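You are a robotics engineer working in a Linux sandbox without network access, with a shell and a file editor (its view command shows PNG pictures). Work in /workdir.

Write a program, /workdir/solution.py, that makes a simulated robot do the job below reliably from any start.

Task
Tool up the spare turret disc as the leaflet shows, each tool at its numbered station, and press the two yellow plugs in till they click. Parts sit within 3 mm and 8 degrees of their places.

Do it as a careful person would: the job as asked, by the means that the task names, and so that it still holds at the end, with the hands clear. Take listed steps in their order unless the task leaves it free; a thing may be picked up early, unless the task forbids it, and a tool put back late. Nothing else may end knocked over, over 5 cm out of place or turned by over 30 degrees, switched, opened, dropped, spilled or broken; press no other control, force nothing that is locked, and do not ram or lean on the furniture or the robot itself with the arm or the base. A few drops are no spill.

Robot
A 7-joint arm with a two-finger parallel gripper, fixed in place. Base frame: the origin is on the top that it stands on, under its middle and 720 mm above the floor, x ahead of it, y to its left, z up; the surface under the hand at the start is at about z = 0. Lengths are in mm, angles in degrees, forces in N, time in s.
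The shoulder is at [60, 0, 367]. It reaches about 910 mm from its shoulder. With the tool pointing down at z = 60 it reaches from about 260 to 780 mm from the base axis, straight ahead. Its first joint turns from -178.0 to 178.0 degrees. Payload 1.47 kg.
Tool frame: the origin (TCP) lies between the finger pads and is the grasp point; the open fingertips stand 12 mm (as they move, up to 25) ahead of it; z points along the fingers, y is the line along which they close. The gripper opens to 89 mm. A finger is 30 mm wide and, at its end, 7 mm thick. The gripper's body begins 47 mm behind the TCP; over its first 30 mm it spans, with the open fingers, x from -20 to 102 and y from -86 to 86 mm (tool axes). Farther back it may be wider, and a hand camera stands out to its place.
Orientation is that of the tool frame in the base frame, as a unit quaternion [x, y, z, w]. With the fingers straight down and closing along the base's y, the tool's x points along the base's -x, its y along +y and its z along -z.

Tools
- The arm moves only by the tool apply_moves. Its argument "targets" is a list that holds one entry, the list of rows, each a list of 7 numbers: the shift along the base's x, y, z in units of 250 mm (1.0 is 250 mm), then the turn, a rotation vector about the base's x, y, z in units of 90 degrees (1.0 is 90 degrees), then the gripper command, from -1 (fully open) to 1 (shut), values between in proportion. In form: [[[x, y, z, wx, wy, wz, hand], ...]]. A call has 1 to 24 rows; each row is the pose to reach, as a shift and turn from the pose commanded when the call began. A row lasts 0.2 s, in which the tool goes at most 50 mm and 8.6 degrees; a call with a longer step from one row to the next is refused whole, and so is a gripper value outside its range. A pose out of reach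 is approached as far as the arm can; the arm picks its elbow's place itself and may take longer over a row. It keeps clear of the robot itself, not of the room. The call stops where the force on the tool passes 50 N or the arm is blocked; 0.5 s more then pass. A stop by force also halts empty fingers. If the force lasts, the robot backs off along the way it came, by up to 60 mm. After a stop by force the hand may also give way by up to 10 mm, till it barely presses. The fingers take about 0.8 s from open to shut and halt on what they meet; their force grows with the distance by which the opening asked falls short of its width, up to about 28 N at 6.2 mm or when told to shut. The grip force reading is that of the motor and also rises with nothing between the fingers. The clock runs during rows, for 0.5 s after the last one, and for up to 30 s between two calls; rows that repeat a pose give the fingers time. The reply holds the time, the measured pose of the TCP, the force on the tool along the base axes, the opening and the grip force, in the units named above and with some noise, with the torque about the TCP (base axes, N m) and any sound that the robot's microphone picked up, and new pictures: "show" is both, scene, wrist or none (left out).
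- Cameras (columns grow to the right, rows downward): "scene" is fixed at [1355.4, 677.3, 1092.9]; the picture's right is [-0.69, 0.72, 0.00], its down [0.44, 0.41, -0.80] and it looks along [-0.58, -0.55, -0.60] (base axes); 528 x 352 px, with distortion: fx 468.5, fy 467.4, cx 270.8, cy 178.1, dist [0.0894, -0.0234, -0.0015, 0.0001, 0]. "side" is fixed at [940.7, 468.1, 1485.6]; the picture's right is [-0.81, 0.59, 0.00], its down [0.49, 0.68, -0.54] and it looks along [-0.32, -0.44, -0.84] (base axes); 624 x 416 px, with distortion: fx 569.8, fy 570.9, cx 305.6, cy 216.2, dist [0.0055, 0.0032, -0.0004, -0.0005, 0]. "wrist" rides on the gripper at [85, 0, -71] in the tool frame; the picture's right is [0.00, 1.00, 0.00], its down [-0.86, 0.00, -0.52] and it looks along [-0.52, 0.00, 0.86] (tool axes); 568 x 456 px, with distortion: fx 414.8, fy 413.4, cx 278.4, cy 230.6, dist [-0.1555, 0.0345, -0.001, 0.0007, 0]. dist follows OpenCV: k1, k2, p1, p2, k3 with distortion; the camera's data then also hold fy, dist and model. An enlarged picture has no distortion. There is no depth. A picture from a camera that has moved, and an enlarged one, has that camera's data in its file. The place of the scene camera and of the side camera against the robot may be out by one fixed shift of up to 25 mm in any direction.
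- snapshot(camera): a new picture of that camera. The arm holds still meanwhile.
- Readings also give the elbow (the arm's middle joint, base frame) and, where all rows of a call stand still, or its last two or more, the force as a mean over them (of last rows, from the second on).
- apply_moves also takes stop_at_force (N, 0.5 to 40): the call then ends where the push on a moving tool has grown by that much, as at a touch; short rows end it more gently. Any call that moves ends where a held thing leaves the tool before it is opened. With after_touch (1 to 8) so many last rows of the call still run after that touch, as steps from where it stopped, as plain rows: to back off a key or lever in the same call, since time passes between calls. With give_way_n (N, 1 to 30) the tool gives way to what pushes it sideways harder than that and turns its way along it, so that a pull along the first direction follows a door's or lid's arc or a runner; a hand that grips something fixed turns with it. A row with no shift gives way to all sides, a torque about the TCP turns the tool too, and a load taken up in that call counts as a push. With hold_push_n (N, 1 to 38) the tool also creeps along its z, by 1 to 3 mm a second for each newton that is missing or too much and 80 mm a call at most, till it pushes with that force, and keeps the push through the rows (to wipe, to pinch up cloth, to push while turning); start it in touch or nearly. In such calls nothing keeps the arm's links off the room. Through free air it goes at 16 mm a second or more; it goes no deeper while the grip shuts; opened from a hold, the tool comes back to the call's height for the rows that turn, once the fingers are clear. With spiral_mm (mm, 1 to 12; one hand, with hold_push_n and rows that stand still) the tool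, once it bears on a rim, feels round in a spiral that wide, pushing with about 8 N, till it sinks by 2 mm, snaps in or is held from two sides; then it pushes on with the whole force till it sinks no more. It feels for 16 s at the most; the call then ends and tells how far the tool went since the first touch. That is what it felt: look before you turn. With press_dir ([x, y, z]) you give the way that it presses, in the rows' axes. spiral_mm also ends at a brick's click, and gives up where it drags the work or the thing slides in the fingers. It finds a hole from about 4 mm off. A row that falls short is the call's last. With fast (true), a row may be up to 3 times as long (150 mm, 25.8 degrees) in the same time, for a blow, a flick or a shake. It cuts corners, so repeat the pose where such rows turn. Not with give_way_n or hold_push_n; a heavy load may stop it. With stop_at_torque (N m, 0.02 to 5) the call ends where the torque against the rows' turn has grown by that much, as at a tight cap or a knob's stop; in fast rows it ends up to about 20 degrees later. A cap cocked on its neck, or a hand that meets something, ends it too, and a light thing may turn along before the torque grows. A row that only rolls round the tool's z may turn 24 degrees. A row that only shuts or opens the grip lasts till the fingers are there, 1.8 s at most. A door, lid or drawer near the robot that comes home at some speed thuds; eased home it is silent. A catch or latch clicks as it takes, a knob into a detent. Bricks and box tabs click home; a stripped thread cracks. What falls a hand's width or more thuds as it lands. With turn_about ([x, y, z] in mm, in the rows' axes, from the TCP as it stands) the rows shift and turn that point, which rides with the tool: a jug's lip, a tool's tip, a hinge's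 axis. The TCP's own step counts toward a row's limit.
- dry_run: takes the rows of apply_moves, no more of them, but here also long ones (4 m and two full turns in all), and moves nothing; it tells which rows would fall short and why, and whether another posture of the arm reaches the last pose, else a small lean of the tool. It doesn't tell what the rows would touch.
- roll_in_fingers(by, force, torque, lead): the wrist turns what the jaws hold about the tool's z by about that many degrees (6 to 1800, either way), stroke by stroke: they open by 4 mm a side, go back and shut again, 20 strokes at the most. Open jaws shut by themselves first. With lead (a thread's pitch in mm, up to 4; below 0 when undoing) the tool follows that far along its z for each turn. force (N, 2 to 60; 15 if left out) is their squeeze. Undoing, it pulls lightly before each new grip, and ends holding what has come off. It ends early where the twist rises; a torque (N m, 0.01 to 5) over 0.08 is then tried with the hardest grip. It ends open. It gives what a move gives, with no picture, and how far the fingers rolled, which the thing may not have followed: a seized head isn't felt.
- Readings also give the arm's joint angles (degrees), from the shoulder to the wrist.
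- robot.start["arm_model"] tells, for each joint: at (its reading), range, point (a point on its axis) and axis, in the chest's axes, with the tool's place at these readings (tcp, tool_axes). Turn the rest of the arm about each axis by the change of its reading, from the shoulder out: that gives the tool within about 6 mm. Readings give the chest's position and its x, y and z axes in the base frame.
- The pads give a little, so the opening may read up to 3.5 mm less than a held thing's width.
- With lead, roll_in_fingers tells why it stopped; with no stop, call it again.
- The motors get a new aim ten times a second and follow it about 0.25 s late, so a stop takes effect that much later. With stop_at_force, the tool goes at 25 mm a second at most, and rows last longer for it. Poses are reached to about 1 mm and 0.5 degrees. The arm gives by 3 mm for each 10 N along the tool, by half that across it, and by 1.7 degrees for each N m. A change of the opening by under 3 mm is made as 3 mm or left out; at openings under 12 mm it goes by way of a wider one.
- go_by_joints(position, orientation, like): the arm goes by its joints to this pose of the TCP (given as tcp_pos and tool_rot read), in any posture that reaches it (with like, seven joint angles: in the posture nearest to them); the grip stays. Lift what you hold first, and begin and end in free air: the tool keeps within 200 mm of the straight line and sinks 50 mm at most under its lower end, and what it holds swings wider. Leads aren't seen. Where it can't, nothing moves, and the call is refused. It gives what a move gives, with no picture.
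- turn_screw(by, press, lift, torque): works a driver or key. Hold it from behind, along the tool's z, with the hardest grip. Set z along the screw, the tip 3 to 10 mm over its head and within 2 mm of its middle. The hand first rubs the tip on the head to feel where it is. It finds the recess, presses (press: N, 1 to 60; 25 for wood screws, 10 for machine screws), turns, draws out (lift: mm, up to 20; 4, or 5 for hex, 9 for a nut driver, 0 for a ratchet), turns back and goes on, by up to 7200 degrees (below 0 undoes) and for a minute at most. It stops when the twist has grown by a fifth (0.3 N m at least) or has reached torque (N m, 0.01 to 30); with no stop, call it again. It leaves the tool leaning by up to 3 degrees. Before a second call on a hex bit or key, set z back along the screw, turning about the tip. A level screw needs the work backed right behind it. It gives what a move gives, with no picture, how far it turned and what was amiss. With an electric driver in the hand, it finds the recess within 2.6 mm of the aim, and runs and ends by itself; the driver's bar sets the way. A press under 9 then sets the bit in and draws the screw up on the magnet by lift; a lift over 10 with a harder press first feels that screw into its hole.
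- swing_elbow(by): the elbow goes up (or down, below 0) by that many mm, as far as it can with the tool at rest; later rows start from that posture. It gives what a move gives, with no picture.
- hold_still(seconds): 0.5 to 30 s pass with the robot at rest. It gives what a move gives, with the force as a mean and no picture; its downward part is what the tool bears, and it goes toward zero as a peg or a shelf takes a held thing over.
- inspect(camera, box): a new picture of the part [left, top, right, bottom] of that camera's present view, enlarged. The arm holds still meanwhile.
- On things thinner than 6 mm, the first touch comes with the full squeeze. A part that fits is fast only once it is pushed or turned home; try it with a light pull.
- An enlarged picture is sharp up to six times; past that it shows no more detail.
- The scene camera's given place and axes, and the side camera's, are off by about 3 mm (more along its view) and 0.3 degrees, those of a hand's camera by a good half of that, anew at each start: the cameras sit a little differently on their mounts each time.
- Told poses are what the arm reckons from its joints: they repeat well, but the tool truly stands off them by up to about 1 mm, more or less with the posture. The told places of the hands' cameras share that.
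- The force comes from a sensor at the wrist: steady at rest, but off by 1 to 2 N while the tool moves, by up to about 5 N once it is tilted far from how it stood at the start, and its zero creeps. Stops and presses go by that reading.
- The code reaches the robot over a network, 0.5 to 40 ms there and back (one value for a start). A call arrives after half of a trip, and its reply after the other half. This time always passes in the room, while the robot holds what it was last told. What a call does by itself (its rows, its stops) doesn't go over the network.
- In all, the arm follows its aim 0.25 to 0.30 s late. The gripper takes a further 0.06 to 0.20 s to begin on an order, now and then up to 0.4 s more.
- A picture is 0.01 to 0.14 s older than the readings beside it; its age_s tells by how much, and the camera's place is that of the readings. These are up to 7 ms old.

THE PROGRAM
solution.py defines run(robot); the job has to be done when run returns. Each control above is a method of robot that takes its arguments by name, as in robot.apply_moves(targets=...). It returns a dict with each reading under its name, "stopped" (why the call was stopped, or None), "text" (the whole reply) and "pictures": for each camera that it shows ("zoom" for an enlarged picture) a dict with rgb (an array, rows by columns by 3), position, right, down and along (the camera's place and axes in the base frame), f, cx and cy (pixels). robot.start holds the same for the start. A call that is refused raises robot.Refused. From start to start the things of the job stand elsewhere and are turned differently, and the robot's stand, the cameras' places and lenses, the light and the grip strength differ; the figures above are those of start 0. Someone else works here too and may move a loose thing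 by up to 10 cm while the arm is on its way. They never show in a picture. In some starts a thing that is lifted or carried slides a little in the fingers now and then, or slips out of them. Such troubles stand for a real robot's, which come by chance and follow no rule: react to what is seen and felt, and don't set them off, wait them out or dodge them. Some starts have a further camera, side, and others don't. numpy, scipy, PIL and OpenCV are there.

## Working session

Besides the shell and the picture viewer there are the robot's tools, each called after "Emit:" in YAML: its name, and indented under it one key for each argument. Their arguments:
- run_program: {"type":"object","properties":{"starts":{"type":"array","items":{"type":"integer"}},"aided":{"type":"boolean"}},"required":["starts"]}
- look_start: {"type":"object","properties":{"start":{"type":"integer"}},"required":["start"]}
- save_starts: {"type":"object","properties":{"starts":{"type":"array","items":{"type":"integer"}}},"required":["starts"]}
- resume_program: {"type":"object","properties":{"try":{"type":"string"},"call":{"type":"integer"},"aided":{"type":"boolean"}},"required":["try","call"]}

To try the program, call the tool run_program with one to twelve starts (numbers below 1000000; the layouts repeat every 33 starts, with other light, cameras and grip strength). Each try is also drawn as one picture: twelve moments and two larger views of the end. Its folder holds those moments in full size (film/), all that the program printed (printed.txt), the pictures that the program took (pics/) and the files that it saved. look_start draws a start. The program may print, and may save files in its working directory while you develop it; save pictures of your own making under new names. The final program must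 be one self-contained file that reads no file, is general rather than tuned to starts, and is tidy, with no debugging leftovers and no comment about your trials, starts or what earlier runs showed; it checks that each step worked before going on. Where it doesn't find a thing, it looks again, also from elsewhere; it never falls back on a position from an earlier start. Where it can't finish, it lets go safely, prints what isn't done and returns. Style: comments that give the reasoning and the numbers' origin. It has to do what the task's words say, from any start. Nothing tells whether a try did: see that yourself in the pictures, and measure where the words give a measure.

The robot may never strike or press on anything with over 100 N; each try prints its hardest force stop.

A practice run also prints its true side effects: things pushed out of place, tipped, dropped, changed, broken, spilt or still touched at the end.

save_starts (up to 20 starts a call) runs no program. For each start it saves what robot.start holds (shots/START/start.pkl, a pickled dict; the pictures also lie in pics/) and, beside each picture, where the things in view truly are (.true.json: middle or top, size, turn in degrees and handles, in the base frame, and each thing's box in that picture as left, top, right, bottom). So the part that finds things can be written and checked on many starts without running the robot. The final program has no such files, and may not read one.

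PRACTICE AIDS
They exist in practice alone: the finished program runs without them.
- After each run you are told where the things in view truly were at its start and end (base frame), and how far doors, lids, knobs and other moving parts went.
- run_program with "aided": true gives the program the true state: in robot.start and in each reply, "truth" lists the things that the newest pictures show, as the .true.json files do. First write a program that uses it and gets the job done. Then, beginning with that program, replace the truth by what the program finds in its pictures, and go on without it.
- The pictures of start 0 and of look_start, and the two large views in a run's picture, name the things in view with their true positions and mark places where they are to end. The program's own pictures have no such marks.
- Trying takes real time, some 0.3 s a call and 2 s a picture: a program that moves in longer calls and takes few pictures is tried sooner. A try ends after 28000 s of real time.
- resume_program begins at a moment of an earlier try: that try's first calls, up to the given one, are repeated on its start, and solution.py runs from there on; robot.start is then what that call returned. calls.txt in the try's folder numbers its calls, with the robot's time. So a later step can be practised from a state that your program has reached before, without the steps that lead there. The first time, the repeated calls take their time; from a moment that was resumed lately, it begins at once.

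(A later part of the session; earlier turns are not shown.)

```bash
cd /workdir && cat src/20_models.py src/40_arm.py
```

```text
# -------------------------------------------------- what the things look like

# Each finish as mean and spread of its colour against the table's wood (see Picture.colours):
# first as it looks when lit from above, then in shade or on a side that mirrors the table.
FINISHES = {
    "wood": [((0.0, 0.0, 0.0), (0.13, 0.02, 0.03)), ((-0.35, 0.01, -0.02), (0.22, 0.045, 0.045))],
    "alu": [((0.42, -0.19, -0.3), (0.13, 0.04, 0.025))],
    "aluside": [((-0.3, -0.13, -0.2), (0.2, 0.07, 0.06))],
    "paper": [((0.28, -0.14, -0.23), (0.15, 0.02, 0.02)), ((-0.3, -0.16, -0.24), (0.45, 0.06, 0.06))],
    "orange": [((0.0, 0.31, 0.2), (0.11, 0.08, 0.08)), ((-0.7, 0.42, 0.35), (0.28, 0.1, 0.13))],
    "slate": [((-0.14, -0.25, -0.34), (0.12, 0.025, 0.02))],
    "iron": [((-0.45, -0.33, -0.36), (0.18, 0.04, 0.03)), ((0.2, -0.2, -0.31), (0.25, 0.04, 0.03))],
    "dark": [((-0.95, -0.17, -0.27), (0.22, 0.04, 0.035))],
    "hole": [((-1.1, 0.1, 0.0), (0.28, 0.35, 0.35))],
    "black": [((-0.65, -0.21, -0.31), (0.32, 0.035, 0.03)), ((-1.05, -0.05, -0.14), (0.16, 0.09, 0.07))],
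    "steel": [((0.0, -0.21, -0.3), (0.3, 0.04, 0.03)), ((-0.4, -0.09, -0.14), (0.17, 0.055, 0.05))],
    "brass": [((0.08, -0.01, 0.45), (0.2, 0.06, 0.15)), ((-0.62, 0.11, 0.58), (0.22, 0.09, 0.17))],
    "yellow": [((0.1, -0.06, 0.55), (0.13, 0.06, 0.17)), ((-0.3, 0.05, 1.0), (0.25, 0.07, 0.3))],
    "any": [],
}
PAINT = {name: k for k, name in enumerate(FINISHES)}

# All sizes below were measured with the hand's camera and by touch.

DISC_TOP = 50.0
STATION_RADIUS, PIN_RADIUS, NUMBER_RADIUS = 90.0, 107.0, 53.0


def on_disc(station, radius=STATION_RADIUS):
    """Stations count anticlockwise from the disc's x axis."""
    return turn(Z, 45 * (station - 1)) @ (radius, 0, DISC_TOP)


DISC = Shape([block((-114, 114), (-114, 114), (0, 8), "iron"),
              Piece([ring(135, z, n=8) for z in (8, DISC_TOP)], ["aluside", "aluside", "alu"]),
              Lathe([(36.3, DISC_TOP), (36.3, 54.2)], "alu")],
             [Mark(on_disc(k), 8.8, "any", 30) for k in range(1, 9)]
             + [Mark(on_disc(k, PIN_RADIUS), 3.5, "any", 10) for k in (2, 6)], step=6)
HOLDER_RACK = Shape([block((-128, 128), (-75.5, 75.5), (0, 36), "orange")],
                    [Mark((x, y, 36), 9, "hole", 30) for x in (-99, -33, 33, 99) for y in (-40, 40)]
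                    + [Mark((x, 57 * np.sign(x), 36), 3.5, "any", 10) for x in (-99, -33, 33, 99)], step=6)
TOOL_RACK = Shape([block((-108, 108), (-62, 62), (0, 32), ["dark", "dark", "slate"])],
                  [Mark((x, y, 32), r, "hole", 26.5) for x in (-84, -28, 28, 84) for y, r in ((-36, 6.8), (36, 10.8))],
                  step=6)


def sign_board(half_width, foot, back, top, depth, toe):
    """A printed board that faces along y and leans back, with the room that its stand takes."""
    xs = (-half_width, half_width)
    return Shape([Piece([rectangle(xs, (-3, 0), foot), rectangle(xs, (-back - 3, -back), top)], "paper"),
                  Piece([rectangle(xs, (-depth, -4), 0), rectangle(xs, (-back - 5, -back - 4), top - 2)], "any"),
                  block(xs, (-depth, toe), (0, foot), "any")], step=8)


LEAFLET = sign_board(210, 1, 152, 265, 193, 0)
TOOL_LIST = sign_board(125, 15, 107, 230, 125, 15)

# The plate and foot that the arm stands on, in the base frame.
MOUNT = Shape([block((-148, 139), (-134, 221), (0, 102), "any"), Lathe([(66, 100), (66, 400)], "any", (60, 0))])


class Kind(Shape):
    """A kind of loose part.  Its origin is at its foot and z runs along its axis.

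    `rests` are the directions that point up when it lies or leans, as (tilt from z, heading).
    """

    def __init__(self, name, paint, pieces, marks=(), *, rests, turned=True):
        super().__init__(pieces, marks)
        self.name, self.paint, self.turned = name, paint, turned
        self.rests = [swing(turn(Z, toward) @ turn(Y, tilt) @ Z, Z) for tilt, toward in [(0, 0), *rests]]
        self.length = self.corners[:, 2].max()

    def oddness(self, poses):
        """The share of its evidence that a pose forfeits: most parts stand upright, and few are between rests."""
        off = angle_between(poses[:, None, 2, :3], np.array(self.rests)[:, 2]) if not self.turned else abs(
            angle_between(poses[:, None, 2, :3], Z) - angle_between(np.array(self.rests)[:, 2], Z))
        return 0.06 * (off[:, 0] > 20) + np.minimum(off.min(1), 10) / 200


def drill(name, paint, length, point):
    return Kind(name, paint, [Lathe([(5, 0), (6, 1), (6, length - point), (1, length)], paint)], rests=[(90, 0)])


SHANK = Lathe([(6.5, 0), (8, 1.5), (8, 30)], "steel")
PLUG = Kind("plug", "yellow",
            [Lathe([(7, 0), (8, 1), (8, 14)], "yellow"), Lathe([(16, 14), (16, 18)], "yellow"),
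             Lathe([(9, 18), (9, 33), (8, 34)], "yellow")], rests=[(60, 0), (115, 0), (180, 0)])
SQUARE = Kind("square holder", "black",
              [SHANK, block((-20, 22), (-18, 18), (30, 64), "black"), Lathe([(3, 22), (3, 30)], "steel", (17, 0)),
               block((22, 44.5), (-5.8, 5.8), (50, 62), "steel"),
               prism([(35, 0), (42.5, -4.5), (50, 0), (42.5, 4.5)], 62, 65, "brass")],
              [Mark((x, 0, 64), 4.2, "steel") for x in (-9.5, 9.5)],
              rests=[(90, 0), (90, 90), (90, -90), (54, 180), (180, 0)], turned=False)
ROUND = Kind("round holder", "black",
             [SHANK, Lathe([(20, 30), (20, 62.5), (18.5, 64)], ["black", "black", "steel", "black"])],
             [Mark((0, 0, 64), 11.8, "steel"), Mark((0, 0, 64), 10.3, "black", 28)], rests=[(40, 0), (90, 0), (180, 0)])
SLEEVE = Kind("sleeve", "brass",
              [Lathe([(9, 0), (10, 1), (10, 26)], "brass"), Lathe([(14, 26), (14, 37), (13, 38)], "brass")],
              [Mark((0, 0, 38), 6.6, "hole", 40)], rests=[(81, 0), (180, 0)])
COUNTERSINK = Kind("countersink", "steel",
                   [Lathe([(5, 0), (6, 1), (6, 64)], "steel"),
                    Lathe([(6, 64), (12.5, 67), (12.5, 73), (0.3, 87)], "steel")], rests=[(84, 0)])
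SPOT_DRILL = drill("spot drill", "steel", 79, 6)
TAP = drill("thread tap", "black", 102, 3)
TWIST_DRILL = drill("twist drill", "brass", 121, 4)
KINDS = [PLUG, SQUARE, ROUND, SLEEVE, COUNTERSINK, SPOT_DRILL, TAP, TWIST_DRILL]


@lru_cache
def hand_shape(gap):
    """The gripper at this opening, in the tool frame, up to the wrist."""
    tip = finger_tip(gap)
    inner, closed = gap / 2, 89 - gap
    knuckle_y, knuckle_z = 86 - 0.35 * closed, -68 + 0.38 * closed
    pieces = [block((-25, 25), (-51, 51), (-75, -47), "any"), block((-37, 37), (-51, 51), (-152, -75), "any"),
              Lathe([(40, -290), (40, -152)], "any"), block((-56, -32), (-22, 22), (-118, -80), "any"),
              block((75, 108), (-14, 14), (-99, -65), "any"), block((35, 85), (-14, 14), (-125, -85), "any")]
    for side in (1, -1):
        def span(a, b):
            return sorted((side * a, side * b))
        pieces += [block((-15, 15), span(inner, inner + 7), (tip - 38, tip), "any"),
                   block((-11, 11), span(inner + 7, inner + 14.5), (tip - 50, tip - 8), "any"),
                   Piece([rectangle((-14, 14), span(20, knuckle_y), knuckle_z - 8),
                          rectangle((-14, 14), span(inner + 3, inner + 20), tip - 38)], "any")]
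    return Shape(pieces)


def finger_tip(gap):
    """How far the tips stand ahead of the TCP: the fingers swing on 55 mm links."""
    return np.sqrt(55 ** 2 - (35.5 - (89 - gap) / 2) ** 2) - 30


# ------------------------------------------------------------------- the arm

def hand_rot(yaw, pitch=0.0):
    """Fingers down with the camera's side toward `yaw`; `pitch` swings the fingers toward that side."""
    return turn(Z, yaw) @ turn(Y, -pitch) @ np.diag([1.0, -1.0, -1.0])


class Kinematics:
    """Forward and inverse kinematics of the told arm model, for many postures at once."""

    def __init__(self, start):
        model = start["arm_model"]
        chest = pose(start["chest position"], np.transpose(start["chest axes"]))
        self.zero = np.array(model["at"])
        self.points = place(chest, model["point"])
        self.axes = unit(np.array(model["axis"]) @ chest[:3, :3].T)
        self.tool = chest @ pose(model["tcp"], Rotation.from_matrix(np.transpose(model["tool_axes"])).as_matrix())
        self.shoulder = self.points[0]
        # Well inside the joints' ranges; the elbow stays bent (it is straight at 23 degrees), the
        # upper arm leans back only a little, and the hand stays off the forearm.
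        self.low = np.array([-170, -55, -90, 40, -140, -65, -163])
        self.high = np.array([170, 100, 90, 173, 140, 135, 163])

    def links(self, joints):
        """How each link has moved from the model's posture: one pose for each posture and joint."""
        turns = np.radians(joints - self.zero)[..., None] * self.axes
        T = np.zeros((*joints.shape, 4, 4))
        T[..., :3, :3] = Rotation.from_rotvec(turns.reshape(-1, 3)).as_matrix().reshape(*joints.shape, 3, 3)
        T[..., :3, 3] = self.points - (T[..., :3, :3] @ self.points[..., None])[..., 0]
        T[..., 3, 3] = 1
        for k in range(1, 7):
            T[:, k] = T[:, k - 1] @ T[:, k]
        return T

    def forward(self, joints):
        return self.links(joints)[:, -1] @ self.tool

    def plain_posture(self, tools):
        """A first guess: the arm in one upright plane, elbow up, the last joint making the turn."""
        out = heading(tools[:, :3, 3] - 200 * tools[:, :3, 2] - self.shoulder)
        untilted = Rotation.from_matrix(tools[:, :3, :3] @ hand_rot(0)).as_quat()
        yaw = 2 * np.degrees(np.arctan2(untilted[:, 2], untilted[:, 3]))
        joints = np.tile([0.0, 15, 0, 110, 0, 50, 0], (len(tools), 1))
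        joints[:, 0], joints[:, 6] = out, wrap(out - yaw)
        return joints

    def solve(self, tools, guess=None):
        """Postures for a stack of tool poses, and which of them are true and within the limits."""
        joints = self.plain_posture(tools) if guess is None else np.broadcast_to(guess, (len(tools), 7)).copy()
        lever = 250.0  # mm that weigh as much as a radian
        for step in range(24):
            links = self.links(joints)
            now = links[:, -1] @ self.tool
            miss = np.hstack([(tools - now)[:, :3, 3] / lever,
                              np.radians(rotation_vector(tools[:, :3, :3] @ np.swapaxes(now[:, :3, :3], 1, 2)))])
            axes = (links[..., :3, :3] @ self.axes[..., None])[..., 0]
            points = (links[..., :3, :3] @ self.points[..., None])[..., 0] + links[..., :3, 3]
            J = np.concatenate([np.cross(axes, now[:, None, :3, 3] - points) / lever, axes], axis=2)
            # The spare freedom goes to keeping the two twisting joints near their middles.
            ease = -np.radians(joints) * [0, 0, 0.5, 0, 0.25, 0, 0] * (step < 16)
            rest = miss - (ease[:, None] @ J)[:, 0]
            damping = np.eye(6) * (0.02 if step < 8 else 0.001)
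            change = ease + (J @ np.linalg.solve(np.swapaxes(J, 1, 2) @ J + damping, rest[..., None]))[..., 0]
            joints += np.degrees(change) / np.maximum(1, abs(change).max(1, keepdims=True) / 0.5)
            joints[:, 3] = np.maximum(joints[:, 3], 30)
        return joints, (norm(miss) < 0.004) & ((joints > self.low) & (joints < self.high)).all(1)
```

```bash
cd /workdir && cat src/30_vision.py
```

```text
# -------------------------------------------------------------------- seeing

CAMERA_MOUNT = pose((85, 0, -71), turn(Y, -31) @ turn(Z, 90))  # as told; axes: right, down, along


class Camera:
    """The hand camera's lens, and what has been learnt of it: its true seat, and the colour of wood."""

    def __init__(self, shot):
        self.height, self.width = shot["rgb"].shape[:2]
        self.f, self.centre = np.array([shot["f"], shot.get("fy", shot["f"])]), np.array([shot["cx"], shot["cy"]])
        self.dist = np.array(shot.get("dist", np.zeros(5)), float)
        pixels = np.dstack(np.meshgrid(np.arange(self.width), np.arange(self.height))).reshape(-1, 1, 2)
        lens = np.array([[self.f[0], 0, self.centre[0]], [0, self.f[1], self.centre[1]], [0, 0, 1]])
        flat = cv2.undistortPointsIter(pixels.astype(float), lens, self.dist, None, None, (cv2.TERM_CRITERIA_COUNT, 20, 0))
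        self.rays = np.dstack([flat.reshape(self.height, self.width, 2), np.ones((self.height, self.width))])
        self.seat = np.eye(4)
        self.wood = np.array([5.1, 0.18, 0.38])

    def project(self, points):
        """Pixels of points in the camera's frame; what is behind it lands far outside."""
        depth = np.maximum(points[..., 2], 1.0)
        x, y = points[..., 0] / depth, points[..., 1] / depth
        k1, k2, p1, p2, k3 = self.dist
        r2 = np.minimum(x * x + y * y, 2.0)
        scale = 1 + r2 * (k1 + r2 * (k2 + r2 * k3)) + 2 * (p1 * y + p2 * x)
        return np.stack([(x * scale + p2 * r2) * self.f[0] + self.centre[0],
                         (y * scale + p1 * r2) * self.f[1] + self.centre[1]], -1)


class Picture:
    """A picture of the hand camera, with the hand as it then stood."""

    def __init__(self, camera, shot, gap):
        self.camera, self.rgb = camera, shot["rgb"]
        axes = np.column_stack([shot["right"], shot["down"], shot["along"]])
        self.told = pose(shot["position"], Rotation.from_matrix(axes).as_matrix())
        self.hand = Body(hand_shape(round(gap)), self.told @ inverse(CAMERA_MOUNT))
        self.smooth = cv2.GaussianBlur(self.rgb.astype(np.float32), (0, 0), 0.8)
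        # Brightness, red against green and green against blue, as logarithms; the 20 damps grain in the dark.
        r, g, b = np.moveaxis(np.log(self.smooth + 20), 2, 0)
        colours = np.dstack([(r + g + b) / 3, r - g, g - b])
        # Exposure and white balance float, so colours are taken against the table's wood.
        some = colours[::4, ::4].reshape(-1, 3)
        for width in (1.0, 0.5):
            wooden = (abs(some - camera.wood) < width * np.array([0.6, 0.15, 0.22])).all(1)
            if wooden.mean() > 0.04:
                camera.wood = np.median(some[wooden], axis=0)
        self.colours = (colours - camera.wood).astype(np.float32)

    @property
    def pose(self):
        return self.told @ self.camera.seat

    @property
    def eye(self):
        return self.pose[:3, 3]

    def pixels(self, points):
        return self.camera.project(place(inverse(self.pose), points))


def likelihoods(colours):
    """Log density of each finish at each colour, over a floor that stands for glints and stray things."""
    fits = np.full((len(FINISHES), *colours.shape[:-1]), -1.5, np.float32)
    for fit, looks in zip(fits, FINISHES.values()):
        for mean, spread in looks:
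            off = (colours - np.float32(mean)) / np.float32(spread)
            np.maximum(fit, -0.5 * np.einsum("...k,...k", off, off) - np.float32(np.log(spread).sum()), out=fit)
    return fits


class Window:
    """A picture, or its part round a place, beside what the known bodies would show there.

    `gain[paint]` tells for each pixel how much better that paint explains it than they do.
    """

    def __init__(self, picture, bodies, about=None, radius=0, cells=150):
        self.picture, camera = picture, picture.camera
        low, high = np.zeros(2), np.array([camera.width, camera.height])
        if about is not None:
            ball = picture.pixels(about + radius * DIRECTIONS)
            low, high = np.clip(ball.min(0), 0, high - 1), np.clip(ball.max(0), 1, high)
        self.range = 1.0 if about is None else norm(about - picture.eye)
        self.stride = int(np.ceil((high - low).max() / cells))
        self.low = low.astype(int)
        cut = tuple(slice(a, int(np.ceil(b)), self.stride) for a, b in zip(self.low[::-1], high[::-1]))
        self.rays = camera.rays[cut] @ picture.pose[:3, :3].T
        self.size = np.array(self.rays.shape[1::-1])
        self.depth = np.full(self.rays.shape[:2], 1e5)
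        self.paint = np.full(self.rays.shape[:2], PAINT["any"])
        for body in [picture.hand, *bodies]:
            self._draw(body)
        self.colours = picture.colours[cut]
        # Where two paints meet, the pixels are a blend and tell nothing.
        labels, brush = self.paint.astype(np.uint8), np.ones((3 if self.stride > 1 else 4,) * 2)
        self.telling = ((cv2.erode(labels, brush) == cv2.dilate(labels, brush)) & (labels != PAINT["any"])).ravel()

    def _draw(self, body):
        eye, rays = place(inverse(body.pose), self.picture.eye), self.rays @ body.pose[:3, :3]
        ways = unit(rays)
        for piece in body.shape.pieces:
            to = piece.middle - eye
            near = to @ to - np.maximum(ways @ to, 0) ** 2 < piece.radius ** 2
            if near.any():
                depth, face = piece.cast(eye, rays[near])
                front = depth < self.depth[near]
                near[near] = front
                paints = np.array([PAINT[paint] for *_, paint in piece.faces])[face[front]]
                self.depth[near] = depth[front]
                self.paint[near] = body.shape.marked(eye + depth[front, None] * rays[near], paints)

    @cached_property
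    def gain(self):
        fits = likelihoods(self.colours)
        known = np.take_along_axis(fits, self.paint[None], 0)
        # Each paint is judged by how far it falls short of the best, and by no more than a factor of e**4.
        floor = np.maximum(known, fits[[PAINT[kind.paint] for kind in KINDS]].max(0)) - 4
        gain = np.minimum(np.maximum(fits, floor) - np.maximum(known, floor), 4) / 4
        gain[PAINT["any"]] = 0
        return gain.reshape(len(gain), -1) * self.telling

    def look_up(self, points):
        """For points in the camera's frame: their cells, and which of them lie open to view."""
        cell = np.rint((self.picture.camera.project(points) - self.low) / self.stride).astype(int)
        inside = ((cell >= 0) & (cell < self.size)).all(-1)
        index = (cell[..., 1] * self.size[0] + cell[..., 0]) * inside
        return index, inside & (points[..., 2] < self.depth.ravel()[index] + 4)


def windows_on(pictures, bodies, about, radius, most=5):
    """Windows round a place, of the pictures that show most of it."""
    def shown(picture):
        ball = picture.pixels(about + 0.5 * radius * DIRECTIONS)
        return ((ball > 0) & (ball < picture.rgb.shape[1::-1])).all(1).mean()

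    windows = [Window(picture, bodies, about, radius) for picture in pictures if shown(picture) > 0.25]
    core = about + 0.4 * radius * DIRECTIONS
    core[:, 2] = abs(core[:, 2])

    def worth(window):
        index, shows = window.look_up(place(inverse(window.picture.pose), core))
        return (shows & window.telling[index]).mean() / norm(window.picture.eye - about)

    return sorted(windows, key=worth, reverse=True)[:most]


def evidence(shape, poses, windows, every=1):
    """For each pose: the area (mm2, summed over the windows) that speaks for it less the area that
    speaks against it, and the whole area that was in view."""
    points, normals, paints, areas = shape.skin
    points, normals, paints = points[::every], normals[::every], paints[::every]
    total, seen = np.zeros((2, len(poses)))
    back = inverse(poses)
    for window in windows:
        eye = place(back, window.picture.eye)
        facing = (eye @ normals.T - (points * normals).sum(1)) / norm(eye - shape.middle)[:, None]
        shown = areas[((eye - shape.middle) @ DIRECTIONS.T).argmax(1), ::every] * np.maximum(facing, 0) * every
        k, j = np.nonzero(shown * (paints != PAINT["any"]))
        seen_at = place(inverse(window.picture.pose) @ poses, points)[k, j]
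        index, shows = window.look_up(seen_at)
        weight = shown[k, j] * (window.range / norm(seen_at)) ** 2 * (shows & window.telling[index])
        total += np.bincount(k, weight * window.gain[paints[j], index], len(poses))
        seen += np.bincount(k, weight, len(poses))
    return total, seen


def climb(shape, seeds, windows, spread, settle=lambda poses: poses, oddness=lambda poses: 0):
    """Random hill climbing from several poses at once, in ever smaller steps; the weaker ones drop out.

    `spread` is the first size of the steps in x, y, z and about them; `settle` sets poses down.
    Returns the best pose, its evidence, and the share of its area that agrees.
    """
    random = np.random.default_rng(0)
    for size in np.geomspace(1, 0.12, 9):
        steps = random.normal(size=(len(seeds), 28, 6)) * spread * size
        steps[:, 0] = 0
        steps[:, 1:10, 3:] = 0
        tries = settle(nudged(seeds[:, None], place(seeds, shape.middle)[:, None], steps).reshape(-1, 4, 4))
        total, seen = evidence(shape, tries, windows, 2 if size > 0.4 else 1)
        total -= oddness(tries) * abs(total)
        best = total.reshape(len(seeds), -1).argmax(1) + 28 * np.arange(len(seeds))
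        best = best[np.argsort(-total[best])][:max(2, len(seeds) * 3 // 4)]
        seeds = tries[best]
    return seeds[0], total[best[0]], total[best[0]] / (seen[best[0]] + 1)


def edge_terms(body, window, reach):
    """Matches the body's edges to colour steps up to `reach` pixels to their side.

    Returns the pixels that each edge point should move, its weight, the point in the camera's
    frame, and how many pixels a shift of the point by 1 mm along each axis is worth.
    """
    picture, project = window.picture, window.picture.camera.project
    points, ways, lengths = body.shape.seen_edges(place(inverse(body.pose), picture.eye))
    to_camera = inverse(picture.pose) @ body.pose
    points, ways = place(to_camera, points), ways @ to_camera[:3, :3].T
    pixels = project(points)
    along = project(points + 0.1 * ways) - pixels
    across = unit(along)[:, ::-1] * [1, -1]
    keep = np.ones(len(points), bool)
    for side in (-1, 1):  # both sides of the edge must be clear of the fingers and of nearer things
        aside = np.column_stack([across, 0 * lengths]) * points[:, 2:] * side * (reach + 2) / picture.camera.f[0]
        keep &= window.look_up((points + aside) * (1 - 8 / points[:, 2:]))[1]
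    keep &= window.look_up(points)[1]
    points, pixels, across, spans = points[keep], pixels[keep], across[keep], (10 * norm(along) * lengths)[keep]
    if not keep.any():
        return spans, spans, points, points
    steps = np.arange(-reach - 1.5, reach + 1.6, 0.5)
    profile = 0
    for beside in (-1, 0, 1):
        spots = np.float32(pixels[:, None] + steps[:, None] * across[:, None] + beside * across[:, None, ::-1] * [1, -1])
        profile += cv2.remap(picture.smooth, spots[..., 0], spots[..., 1], cv2.INTER_LINEAR, None, cv2.BORDER_REPLICATE) / 3
    rise, steps = norm(profile[:, 2:] - profile[:, :-2]), steps[2:-2]
    before, here, after = rise[:, :-2], rise[:, 1:-1], rise[:, 2:]
    contrast = here * (here >= before) * (here >= after) / (profile[:, 2:-2].mean(-1) + 40)
    best = np.arange(len(rise)), (np.minimum(contrast, 0.18) * np.exp(-(steps / (0.85 * reach)) ** 2)).argmax(1)
    bend = np.minimum(before[best] - 2 * here[best] + after[best], -1e-6)
    moves = steps[best[1]] + np.clip(0.25 * (before[best] - after[best]) / bend, -0.25, 0.25)
    weights = np.clip((contrast[best] - 0.02) / 0.07, 0, 1) * np.minimum(spans / 4, 1)
    rates = np.column_stack([((project(points + 0.1 * axis) - pixels) * across).sum(1) * 10 for axis in (X, Y, Z)])
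    return moves, weights, points, rates


def fit_edges(body, windows, spread, reaches=(6, 4, 3, 2, 2), seat_spread=None):
    """Moves the body till its edges lie on those of the pictures (Gauss-Newton with a robust loss).

    `spread` is how far it is expected to move along and about the base's axes, or a 6x6 matrix
    whose columns are such moves.  With `seat_spread` the camera's seat is corrected as well.
    Returns the fitted body, the share of clear edges that match, and the pose's 6x6 covariance.
    """
    camera = windows[0].picture.camera
    freedom = np.zeros((12, 12))
    freedom[:6, :6] = np.diag(spread) if np.ndim(spread) == 1 else spread
    freedom[6:, 6:] = np.diag(seat_spread or np.zeros(6))
    gone = np.zeros(12)
    for reach in reaches:
        terms = []
        for window in windows:
            moves, weights, points, rates = edge_terms(body, window, reach)
            R = window.picture.pose[:3, :3]
            levers = place(window.picture.pose, points) - body.middle
            terms.append(np.column_stack([moves, weights, rates @ R.T, np.radians(np.cross(levers, rates @ R.T)),
                                          -rates, -np.radians(np.cross(points, rates))]))
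        terms = np.vstack(terms)
        moves, weights, J = terms[:, 0], terms[:, 1], terms[:, 2:] @ freedom
        step = np.zeros(12)
        for _ in range(6):
            # Neighbouring points err alike, so each counts as a measurement good to 1.5 pixels only.
            trust = weights / (1 + ((moves - J @ step) / (0.3 * reach)) ** 2) / 1.5 ** 2
            doubt = np.linalg.inv(J.T @ (J * trust[:, None]) + np.eye(12))
            step = doubt @ (J.T @ (trust * moves) - gone)
        gone += step
        twist = freedom @ step
        body = Body(body.shape, nudged(body.pose, body.middle, twist[:6]))
        camera.seat = camera.seat @ pose(twist[6:9], turn(twist[9:]))
    matched = weights @ (abs(moves - J @ step) < 0.8) / max(len(weights), 1)
    return body, matched, (freedom @ doubt @ freedom.T)[:6, :6]


def plan_view(windows, cells, height):
    """Each paint's mean gain over a grid of places at that height."""
    points = np.dstack([cells, np.full(cells.shape[:2], height)])
    total, count = np.zeros((len(FINISHES), *cells.shape[:2]), np.float32), np.full(cells.shape[:2], 0.7, np.float32)
    for window in windows:
        index, shows = window.look_up(place(inverse(window.picture.pose), points))
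        shows &= window.telling[index]
        total[:, shows] += window.gain[:, index[shows]]
        count += shows
    return total / count


def cells_over(low, high, step):
    return np.dstack(np.meshgrid(np.arange(low[0], high[0], step), np.arange(low[1], high[1], step), indexing="ij"))


def peaks(values, cells, least):
    """Places where the values are greatest in their neighbourhood, the greatest first."""
    top = (values >= cv2.dilate(values, np.ones((7, 7)))) & (values > least)
    return cells[top][np.argsort(-values[top])]
```

```bash
cd /workdir && cat src/35_scene.py devlib.py t2.py both.sh
```

```text
# ----------------------------------------------------------------- the scene

def find_table(pictures):
    """The table as the rectangle round the largest stretch of wood at z = 0."""
    cells = cells_over((-1200, -1200), (1200, 1200), 10)
    votes = np.zeros(cells.shape[:2])
    for picture in pictures:
        window = Window(picture, [Body(MOUNT, np.eye(4))])
        index, shows = window.look_up(place(inverse(picture.pose), np.dstack([cells, 0 * votes])))
        wooden = likelihoods(window.colours)[PAINT["wood"]].ravel() > 3
        votes += shows * np.where(wooden[index], 1, -0.4)
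    wood = cv2.morphologyEx((votes > 0).astype(np.uint8), cv2.MORPH_OPEN, np.ones((4, 4)))
    count, labels, stats, _ = cv2.connectedComponentsWithStats(wood)
    if count < 2:
        return None
    top = np.isin(labels, 1 + np.flatnonzero(stats[1:, cv2.CC_STAT_AREA] > 0.15 * stats[1:, cv2.CC_STAT_AREA].max()))
    (x, y), (length, width), angle = cv2.minAreaRect(cells[top].astype(np.float32))
    length, width = length / 2 - 30, width / 2 - 30  # short of the edges, where the floor shows
    slab = block((-length, length), (-width, width), (-30, 0), "wood")
    return Body(Shape([slab]), pose((x, y, 0), turn(Z, angle)))


def find_fixture(shape, paint, height, pictures, bodies, plans, cells):
    """A large thing that stands flat on the table, sought round the broadest patches of its paint."""
    broad = cv2.GaussianBlur(np.maximum(plans[height][PAINT[paint]], 0), (0, 0), 5)
    spots = [spot for spot in peaks(broad, cells, 0.2)
             if all(b.shape.distance(place(inverse(b.pose), (*spot, 20))) > 10 for b in bodies)]
    found = []
    for spot in spots[:3]:
        about = np.array([*spot, shape.middle[2]])
        windows = windows_on(pictures, bodies, about, shape.radius + 90)
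        x, y, yaw = grid(range(-90, 91, 30), range(-90, 91, 30), range(0, 360, 15)).T
        seeds = pose(np.column_stack([x, y, 0 * x]) + about, turn(Z, yaw)) @ pose(-shape.middle)
        seeds = seeds[np.argsort(-evidence(shape, seeds, windows, 3)[0])[:10]]
        found.append(climb(shape, seeds, windows, (12, 12, 0, 0, 0, 6)))
    return max(found, key=lambda f: f[1], default=None)


def read_numbers(disc, pictures):
    """The disc turned so that its x axis points to station 1, and the lead of that reading over the next.

    The printed numbers are compared with drawn ones.  All stand upright for someone at station 1.
    """
    size, scale = 48, 0.5
    drawn = np.zeros((8, size, size), np.uint8)
    for k, digit in enumerate(drawn):
        cv2.putText(digit, str(k + 1), (10, 39), cv2.FONT_HERSHEY_SIMPLEX, 1.45, 255, 4)
    drawn = cv2.GaussianBlur(np.hstack(drawn).astype(np.float32), (0, 0), 2)
    patch = np.dstack([*(np.mgrid[:size, :size] - size / 2) * scale, np.zeros((size, size))])
    spots = np.hstack([patch + on_disc(k, NUMBER_RADIUS) for k in range(1, 9)])
    turns = [disc.pose @ pose(rot=turn(Z, 45 * k)) for k in range(8)]
    agreement = []
    for T in turns:
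        views = [cv2.remap(p.colours, np.float32(p.pixels(place(T, spots))), None, cv2.INTER_LINEAR, None,
                           cv2.BORDER_REPLICATE)[..., 0] for p in pictures]
        agreement.append(np.corrcoef(drawn.ravel(), -np.median(views, axis=0).ravel())[0, 1])
    return Body(DISC, turns[np.argmax(agreement)]), np.diff(np.sort(agreement))[-1]


def holes_of(bodies):
    """The middle and radius of each hole's mouth."""
    return [(place(b.pose, mark.at), mark.radius) for b in bodies for mark in b.shape.marks if mark.depth > 20]


def resting_poses(kind, spot, holes):
    """Groups of poses in which a part may lie round a spot: one for each way to rest, one for holes."""
    points, _, paints, _ = kind.skin
    heart = points[paints == PAINT[kind.paint]].mean(0)
    groups = []
    for rest in kind.rests:
        plain = kind.turned and abs(rest[2, 2]) > 0.99
        shifts = np.linspace(-10, 10, 7 if plain else 3)
        x, y, yaw = grid(shifts, shifts, [0] if plain else range(0, 360, 18)).T
        groups.append(pose(np.column_stack([x + spot[0], y + spot[1], 0 * x]), turn(Z, yaw) @ rest) @ pose(-heart))
    return groups + [pose(mouth, turn(Z, np.arange(0, 360, 360 if kind.turned else 10)))
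                     for mouth, _ in holes if norm(mouth[:2] - spot[:2]) < 25]


class Scene:
    """What is known of the bench: the fixtures, the loose parts, and the parts seated in the disc."""

    def __init__(self):
        self.fixtures, self.loose, self.seated = [Body(MOUNT, np.eye(4))], [], []
        self.table = self.disc = None

    def bodies(self, but=None):
        return [b for b in self.fixtures + self.seated + self.loose if b is not but]

    def identify(self, kinds, spot, windows, earlier=None):
        """The kind and pose that best explain what is at a spot, with its evidence and agreement."""
        firm = self.fixtures + self.seated
        ground = Relief(firm, -3)  # narrowed, so that an error of 3 mm does not set a part on an edge
        found = []
        for kind in kinds:
            outside = np.vstack([kind.corners[::3], kind.skin[0][::4]])

            def settle(poses):
                return raised(poses, -ground.room(place(poses, outside)))

            seeds = [earlier.pose[None]] if earlier and earlier.shape is kind else []
            for group in map(settle, resting_poses(kind, spot, holes_of(firm))):
                seeds.append(group[np.argsort(-evidence(kind, group, windows, 3)[0])[:2]])
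            T, total, agreement = climb(kind, np.vstack(seeds), windows, (3, 3, 0, 4, 4, 9), settle, kind.oddness)
            found.append((Body(kind, T), total, agreement))
        return max(found, key=lambda f: f[1])

    def find_parts(self, pictures, cells):
        """Adds the parts that these pictures show on a grid of places and that are not yet known.

        Plain paints come first; steel mirrors what is round it, so it is sought in what is left.
        """
        def likely(windows, cells):
            layers = [plan_view(windows, cells, height)[[PAINT[p] for p in paints]].max(0) for height in (10, 30, 50, 72)]
            return np.max([cv2.GaussianBlur(layer, (0, 0), 1.0) for layer in layers], axis=0)

        for paints, rivals in ((["brass", "yellow"], []), (["black"], ["steel"]), (["steel"], [])):
            kinds = [kind for kind in KINDS if kind.paint in paints + rivals]
            wholes = [Window(picture, self.bodies(), cells=300) for picture in pictures]
            for spot in peaks(likely(wholes, cells), cells, 0.15)[:16]:
                windows = windows_on(pictures, self.bodies(), np.array([*spot, 40]), 95)
                if windows and likely(windows, cells_over(spot - 8, spot + 9, 4)).max() > 0.15:
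                    body, total, agreement = self.identify(kinds, spot, windows)
                    if agreement > 0.2 and total > 300:
                        self.loose.append(body)
                        body.note = total, agreement #dev
import pickle,time,glob,os,sys
for _f in sorted(glob.glob('/workdir/src/[1-8][05]_*.py')):
    exec(compile(open(_f).read(),_f,'exec'))
def sheet(ims,cols,out='v/m.png',names=None):
    H=max(i.shape[0] for i in ims); W=max(i.shape[1] for i in ims)
    rows=(len(ims)+cols-1)//cols; M=np.zeros((rows*H,cols*W,3),np.uint8)
    for k,i in enumerate(ims):
        M[k//cols*H:k//cols*H+i.shape[0],k%cols*W:k%cols*W+i.shape[1]]=i
        if names: cv2.putText(M,str(names[k]),(k%cols*W+3,k//cols*H+14),0,0.45,(255,0,0),1)
    cv2.imwrite(out,M[...,::-1])
SH={'round':ROUND,'brass':SLEEVE,'spot':SPOT_DRILL,'twist':TWIST_DRILL,'countersink':COUNTERSINK,'thread':TAP,'square':SQUARE,'yellow':PLUG}
def load(run):
    L=pickle.load(open(f'/workdir/runs/{run}/log.pkl','rb')); cam=Camera(L[0]['pic'])
    P={e['tag']:Picture(cam,e['pic'],e['state']['finger_gap']) for e in L}
    th={(t['name'],tuple(t['centre'])):t for e in L for t in e['truth'] or []}
    return cam,P,list(th.values())
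def true_bodies(th):
    c=lambda n:np.array([t['centre'] for t in th if n in t['name']])
    yaw=[t['yaw'] for t in th if 'twist' in t['name']][0]+180; R=turn(Z,yaw)
    D=(c('twist')[0]+R@[181,6,0])*[1,1,0]
    B=[Body(Shape([block((-550,550),(-460,260),(-30,0),'wood')]),pose(D,R)),Body(MOUNT,np.eye(4)),Body(DISC,pose(D,R@turn(Z,90))),Body(HOLDER_RACK,pose(D+R@[285,30,0],R)),Body(TOOL_RACK,pose(D+R@[-265,30,0],R)),Body(TOOL_LIST,pose(D+R@[-230,-370,0],R))]
    for t in th:
        if t['name']=='leaflet':
            Q=turn(Z,t['yaw']+180); B.append(Body(LEAFLET,pose(np.array(t['centre'])*[1,1,0]+Q@[0,96.5,0],Q)))
        elif t['tilt'] in (0,180):
            S=SH[t['name'].split()[0]]; Q=turn(Z,t['yaw'])@turn(X,t['tilt']); B.append(Body(S,pose(t['centre']-Q@S.middle,Q)))
    return B
def draw(p,bodies,s=1,col=(0,255,0)):
    im=cv2.resize(p.rgb,None,fx=s,fy=s,interpolation=cv2.INTER_CUBIC) if s!=1 else p.rgb.copy()
    for b in bodies:
        P,_,_=b.shape.seen_edges(place(inverse(b.pose),p.eye))
        for u in p.pixels(place(b.pose,P)):
            if abs(u).max()<3000: cv2.circle(im,tuple(((u+.5)*s*8-4).astype(int)),5,col,-1,cv2.LINE_AA,3)
    return im
def fixtures(P):
    pics=[p for k,p in P.items() if k[0]=='s']; cal=[p for k,p in P.items() if k[0]=='c']
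    sc=Scene(); table=find_table(pics); B=sc.fixtures; B.append(table); sc.table=table
    c=place(table.pose,table.shape.corners); cells=cells_over(c.min(0),c.max(0),8)
    W=[Window(p,B) for p in pics]; plans={h:plan_view(W,cells,h) for h in (35,50,110)}
    for S,paint,h in ((DISC,'alu',50),(HOLDER_RACK,'orange',35),(TOOL_RACK,'slate',35),(LEAFLET,'paper',110),(TOOL_LIST,'paper',110)):
        f=find_fixture(S,paint,h,pics,B,plans,cells)
        b=Body(S,f[0]); b,m,_=fit_edges(b,windows_on(pics,B,b.middle,S.radius+20),(8,8,0,0,0,4),(10,8,6,4,3,2))
        if S is DISC:
            b,m,cov=fit_edges(b,windows_on(cal,B,b.middle,S.radius+20)+windows_on(pics,B,b.middle,S.radius+20,3),(3,3,0,0,0,2),(10,8,6,4,3,2,2),(2,2,2,.3,.3,.3))
            b,marg=read_numbers(b,cal); sc.disc=b; sc.marg=marg
        B.append(b)
    return sc,pics,cal,cells_over(c.min(0),c.max(0),4)
def compare(loose,th,allp=False):
    out=[]; left=list(loose)
    for t in th:
        S=SH.get(t['name'].split()[0])
        if S is None: continue
        b=min(left,key=lambda b:norm(b.middle-t['centre']),default=None)
        if b is None or norm(b.middle-t['centre'])>35: out.append('MISSING %s %s T%d'%(S.name,t['centre'],t['tilt'])); continue
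        left.remove(b); tilt=angle_between(b.pose[:3,2],Z); e=b.middle-t['centre']
        dy=0 if S.turned or t['tilt']>20 else wrap(heading(b.pose[:3,0])-t['yaw'])
        if allp or b.shape is not S or norm(e)>3.5 or abs(tilt-t['tilt'])>9 or abs(dy)>6: out.append('%s%s %s e%s T%d/%d dy%.0f %s'%('' if b.shape is S else 'WRONG '+b.shape.name+' for ',S.name,np.int_(t['centre']),e.round(1),tilt,t['tilt'],dy,np.round(getattr(b,'note',0),2)))
    return out+['EXTRA %s %s %s'%(b.shape.name,b.middle.round(),np.round(getattr(b,'note',0),2)) for b in left]
np.set_printoptions(suppress=True,linewidth=200)
from devlib import *
for r in sorted(glob.glob('runs/011_*'))[int(sys.argv[1])::2]:
    cam,P,th=load(r[5:]); sc,pics,cal,cells=fixtures(P); t=time.time()
    sc.find_parts(pics+cal,cells)
    print(r,'disc',heading(sc.disc.pose[:3,0]).round(1),round(sc.marg,2),round(time.time()-t,1),'\n   '+'\n   '.join(compare(sc.loose,th)))
export OMP_NUM_THREADS=1 OPENBLAS_NUM_THREADS=1; python3 $1 0 > /tmp/a 2>&1 & python3 $1 1 > /tmp/b 2>&1; wait; cat /tmp/a /tmp/b
```

View /workdir/start0/pics/000_side.png

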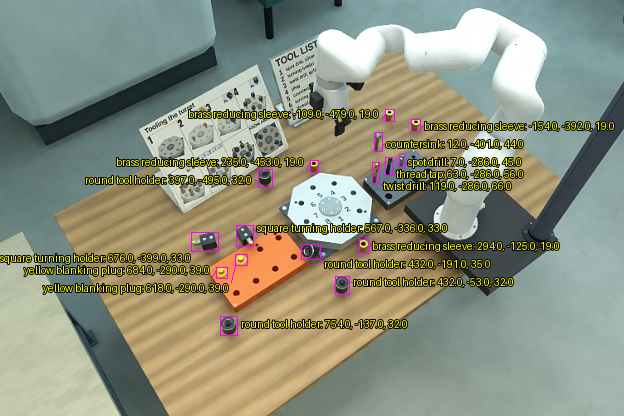

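```bash
cd /workdir && cat solution.py | tail -30; cat src/explore_lib.py; ls runs; ls runs/008_start0; cat runs/008_start0/calls.txt | head -40
```

```text
            J = np.concatenate([np.cross(axes, now[:, None, :3, 3] - points) / lever, axes], axis=2)
            # The spare freedom goes to keeping the two twisting joints near their middles.
            ease = -np.radians(joints) * [0, 0, 0.5, 0, 0.25, 0, 0] * (step < 16)
            rest = miss - (ease[:, None] @ J)[:, 0]
            damping = np.eye(6) * (0.02 if step < 8 else 0.001)
            change = ease + (J @ np.linalg.solve(np.swapaxes(J, 1, 2) @ J + damping, rest[..., None]))[..., 0]
            joints += np.degrees(change) / np.maximum(1, abs(change).max(1, keepdims=True) / 0.5)
            joints[:, 3] = np.maximum(joints[:, 3], 30)
        return joints, (norm(miss) < 0.004) & ((joints > self.low) & (joints < self.high)).all(1)
import pickle,time
def run(robot):
    t0=time.time(); K=Kinematics(robot.start); log=[]; out=open('out.txt','w')
    def go(T,tag):
        q,ok=K.solve(T[None])
        try: r=robot.go_by_joints(position=T[:3,3].tolist(),orientation=Rotation.from_matrix(T[:3,:3]).as_quat().tolist(),like=q[0].tolist())
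        except robot.Refused as e: print(tag,'refused',e,file=out); return
        s=robot.snapshot(camera='wrist')
        print(tag,ok,q[0].round(),r['joint angles'],r['time'],(np.array(r['tcp_pos'])-T[:3,3]).round(1),r['stopped'],s['pictures']['wrist'].get('age_s'),round(time.time()-t0,1),file=out,flush=True)
        log.append(dict(tag=tag,pic=s['pictures']['wrist'],state={k:v for k,v in r.items() if k not in('pictures',)},truth=s.get('truth')))
        return s
    CAM=np.array([85,0,-71.])
    for az,r,z,p in [(a,400,600,15) for a in (-90,-45,0,45)]+[(a,600,560,28) for a in (50,20,-10,-40,-70,-100,-130)]+[(-135,400,600,15)]:
        R=hand_rot(az,p); go(pose(turn(Z,az)@[r,0,z]+[60,0,0]-R@CAM,R),f's{az}_{r}')
    th={tuple(t['centre']):t for e in log for t in e['truth']}
    plugs=sorted([t for t in th.values() if 'plug' in t['name']],key=lambda t:t['centre'][0])
    tw=[t for t in th.values() if 'twist' in t['name']][0]; sp=[t for t in th.values() if 'spot' in t['name']][0]
    ex=unit((np.array(tw['centre'])-sp['centre'])*[1,1,0]); ey=np.cross(Z,ex)
    D=(np.array(tw['centre'])+181*ex+6*ey)*[1,1,0]; az=heading(D-[60,0,0]); print('disc',D,heading(ex),file=out)
    for y in (-120,0,120): go(pose(D+[0,0,250],hand_rot(az+y)),f'cal{y}')
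    pickle.dump(log,open('log.pkl','wb')); pickle.dump({k:v for k,v in robot.start.items() if k!='pictures'},open('start.pkl','wb'))
import numpy as np, pickle, time
from scipy.spatial.transform import Rotation as Rot
def Rz(d): return Rot.from_euler('z',d,degrees=True).as_matrix()
def Ry(d): return Rot.from_euler('y',d,degrees=True).as_matrix()
def toolR(yaw,pitch=0):
    """yaw: direction of the camera side (tool +x); pitch>0: fingers point toward the camera side (camera up)"""
    return Rz(yaw)@Ry(-pitch)@np.diag([1.,-1,-1])
CAM=np.array([85,0,-71.]); ALONG=np.array([-.516,0,.856])
def view(target,yaw,pitch,dist):
    R=toolR(yaw,pitch)
    return np.array(target,float)-R@(ALONG*dist+CAM),R
class Bot:
    def __init__(s,robot):
        s.r=robot; s.last=robot.start; s.p=np.array(robot.start['tcp_pos'],float); s.R=Rot.from_quat(robot.start['tool_rot']).as_matrix(); s.g=-1; s.log=[]
    def joints(s,p,R,like=None):
        kw={} if like is None else dict(like=list(map(float,like)))
        r=s.r.go_by_joints(position=list(map(float,p)),orientation=Rot.from_matrix(R).as_quat().tolist(),**kw)
        s.p=np.array(p,float); s.R=R; s.last=r; return r
    def move(s,p=None,R=None,g=None,step=45,hold=0,**kw):
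        p=s.p if p is None else np.array(p,float); R=s.R if R is None else R
        g=s.g if g is None else g
        w=Rot.from_matrix(R@s.R.T).as_rotvec(degrees=True); d=p-s.p
        n=max(1,int(np.ceil(max(np.linalg.norm(d)/step,np.linalg.norm(w)/8.3))))
        rows=[[*(d*k/n/250),*(w*k/n/90),g] for k in range(1,n+1)]
        rows+=[rows[-1]]*hold
        r=s.r.apply_moves(targets=[[list(map(float,x)) for x in rows]],**kw)
        s.g=g; s.last=r
        if r['stopped']:
            s.p=np.array(r['tcp_pos']); s.R=Rot.from_quat(r['tool_rot']).as_matrix()
        else: s.p=p; s.R=R
        return r
    def snap(s,tag,cam='wrist',box=None):
        r=s.r.snapshot(camera=cam) if box is None else s.r.inspect(camera=cam,box=list(box))
        pic=r['pictures'][cam if box is None else 'zoom']
        s.log.append(dict(tag=tag,pic=pic,state={k:v for k,v in s.last.items() if k not in('pictures',)},truth=r.get('truth')))
        return pic
    def save(s): pickle.dump(s.log,open('log.pkl','wb'))
def proj(pic,P):
    d=np.asarray(P,float)-pic['position']; z=d@pic['along']; x=d@pic['right']/z; y=d@pic['down']/z
    k=pic.get('dist')
    if k is not None:
        r2=x*x+y*y; s=1+k[0]*r2+k[1]*r2*r2+k[4]*r2**3
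        x,y=x*s+2*k[2]*x*y+k[3]*(r2+2*x*x), y*s+k[2]*(r2+2*y*y)+2*k[3]*x*y
    return np.stack([pic['f']*x+pic['cx'],pic.get('fy',pic['f'])*y+pic['cy']],-1)
def natural(p,R):
    az=np.degrees(np.arctan2(p[1],p[0]-60)); yaw=np.degrees(np.arctan2(R[1,0],R[0,0]))
    return [az,20,0,110,0,50,(az-yaw+180)%360-180]
002_start1
004_start0
005_start0
006_start0
007_start2
007_start25
008_start0
009_start15
009_start18
009_start2
009_start5
010_start18
011_start0
011_start13
011_start14
011_start15
011_start2
011_start21
011_start25
011_start27
011_start3
011_start4
011_start5
011_start51
calls.txt
film
film.png
log.pkl
out.txt
pics
printed.txt
solution.py
1 3.0 s go_by_joints
2 4.0 s apply_moves
3 4.0 s snapshot
4 7.0 s apply_moves
5 7.0 s snapshot
6 9.3 s apply_moves
7 9.4 s snapshot
8 13.9 s apply_moves
9 13.9 s snapshot
10 16.9 s apply_moves
11 16.9 s snapshot
12 19.3 s apply_moves
13 19.3 s snapshot
14 23.6 s apply_moves
15 25.4 s apply_moves
16 25.4 s snapshot
17 26.8 s apply_moves
18 27.7 s apply_moves
19 30.1 s apply_moves
20 31.1 s hold_still
21 32.2 s apply_moves
22 33.6 s apply_moves
23 34.7 s apply_moves
24 37.5 s apply_moves
25 38.5 s hold_still
26 39.7 s apply_moves
27 41.4 s apply_moves
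28 42.5 s apply_moves
29 45.2 s apply_moves
30 46.2 s hold_still
31 47.3 s apply_moves
32 48.4 s apply_moves
33 49.8 s apply_moves
34 51.1 s apply_moves
35 51.2 s snapshot
36 52.3 s apply_moves
37 53.2 s apply_moves
38 55.0 s apply_moves
39 56.1 s apply_moves
40 57.4 s apply_moves
```

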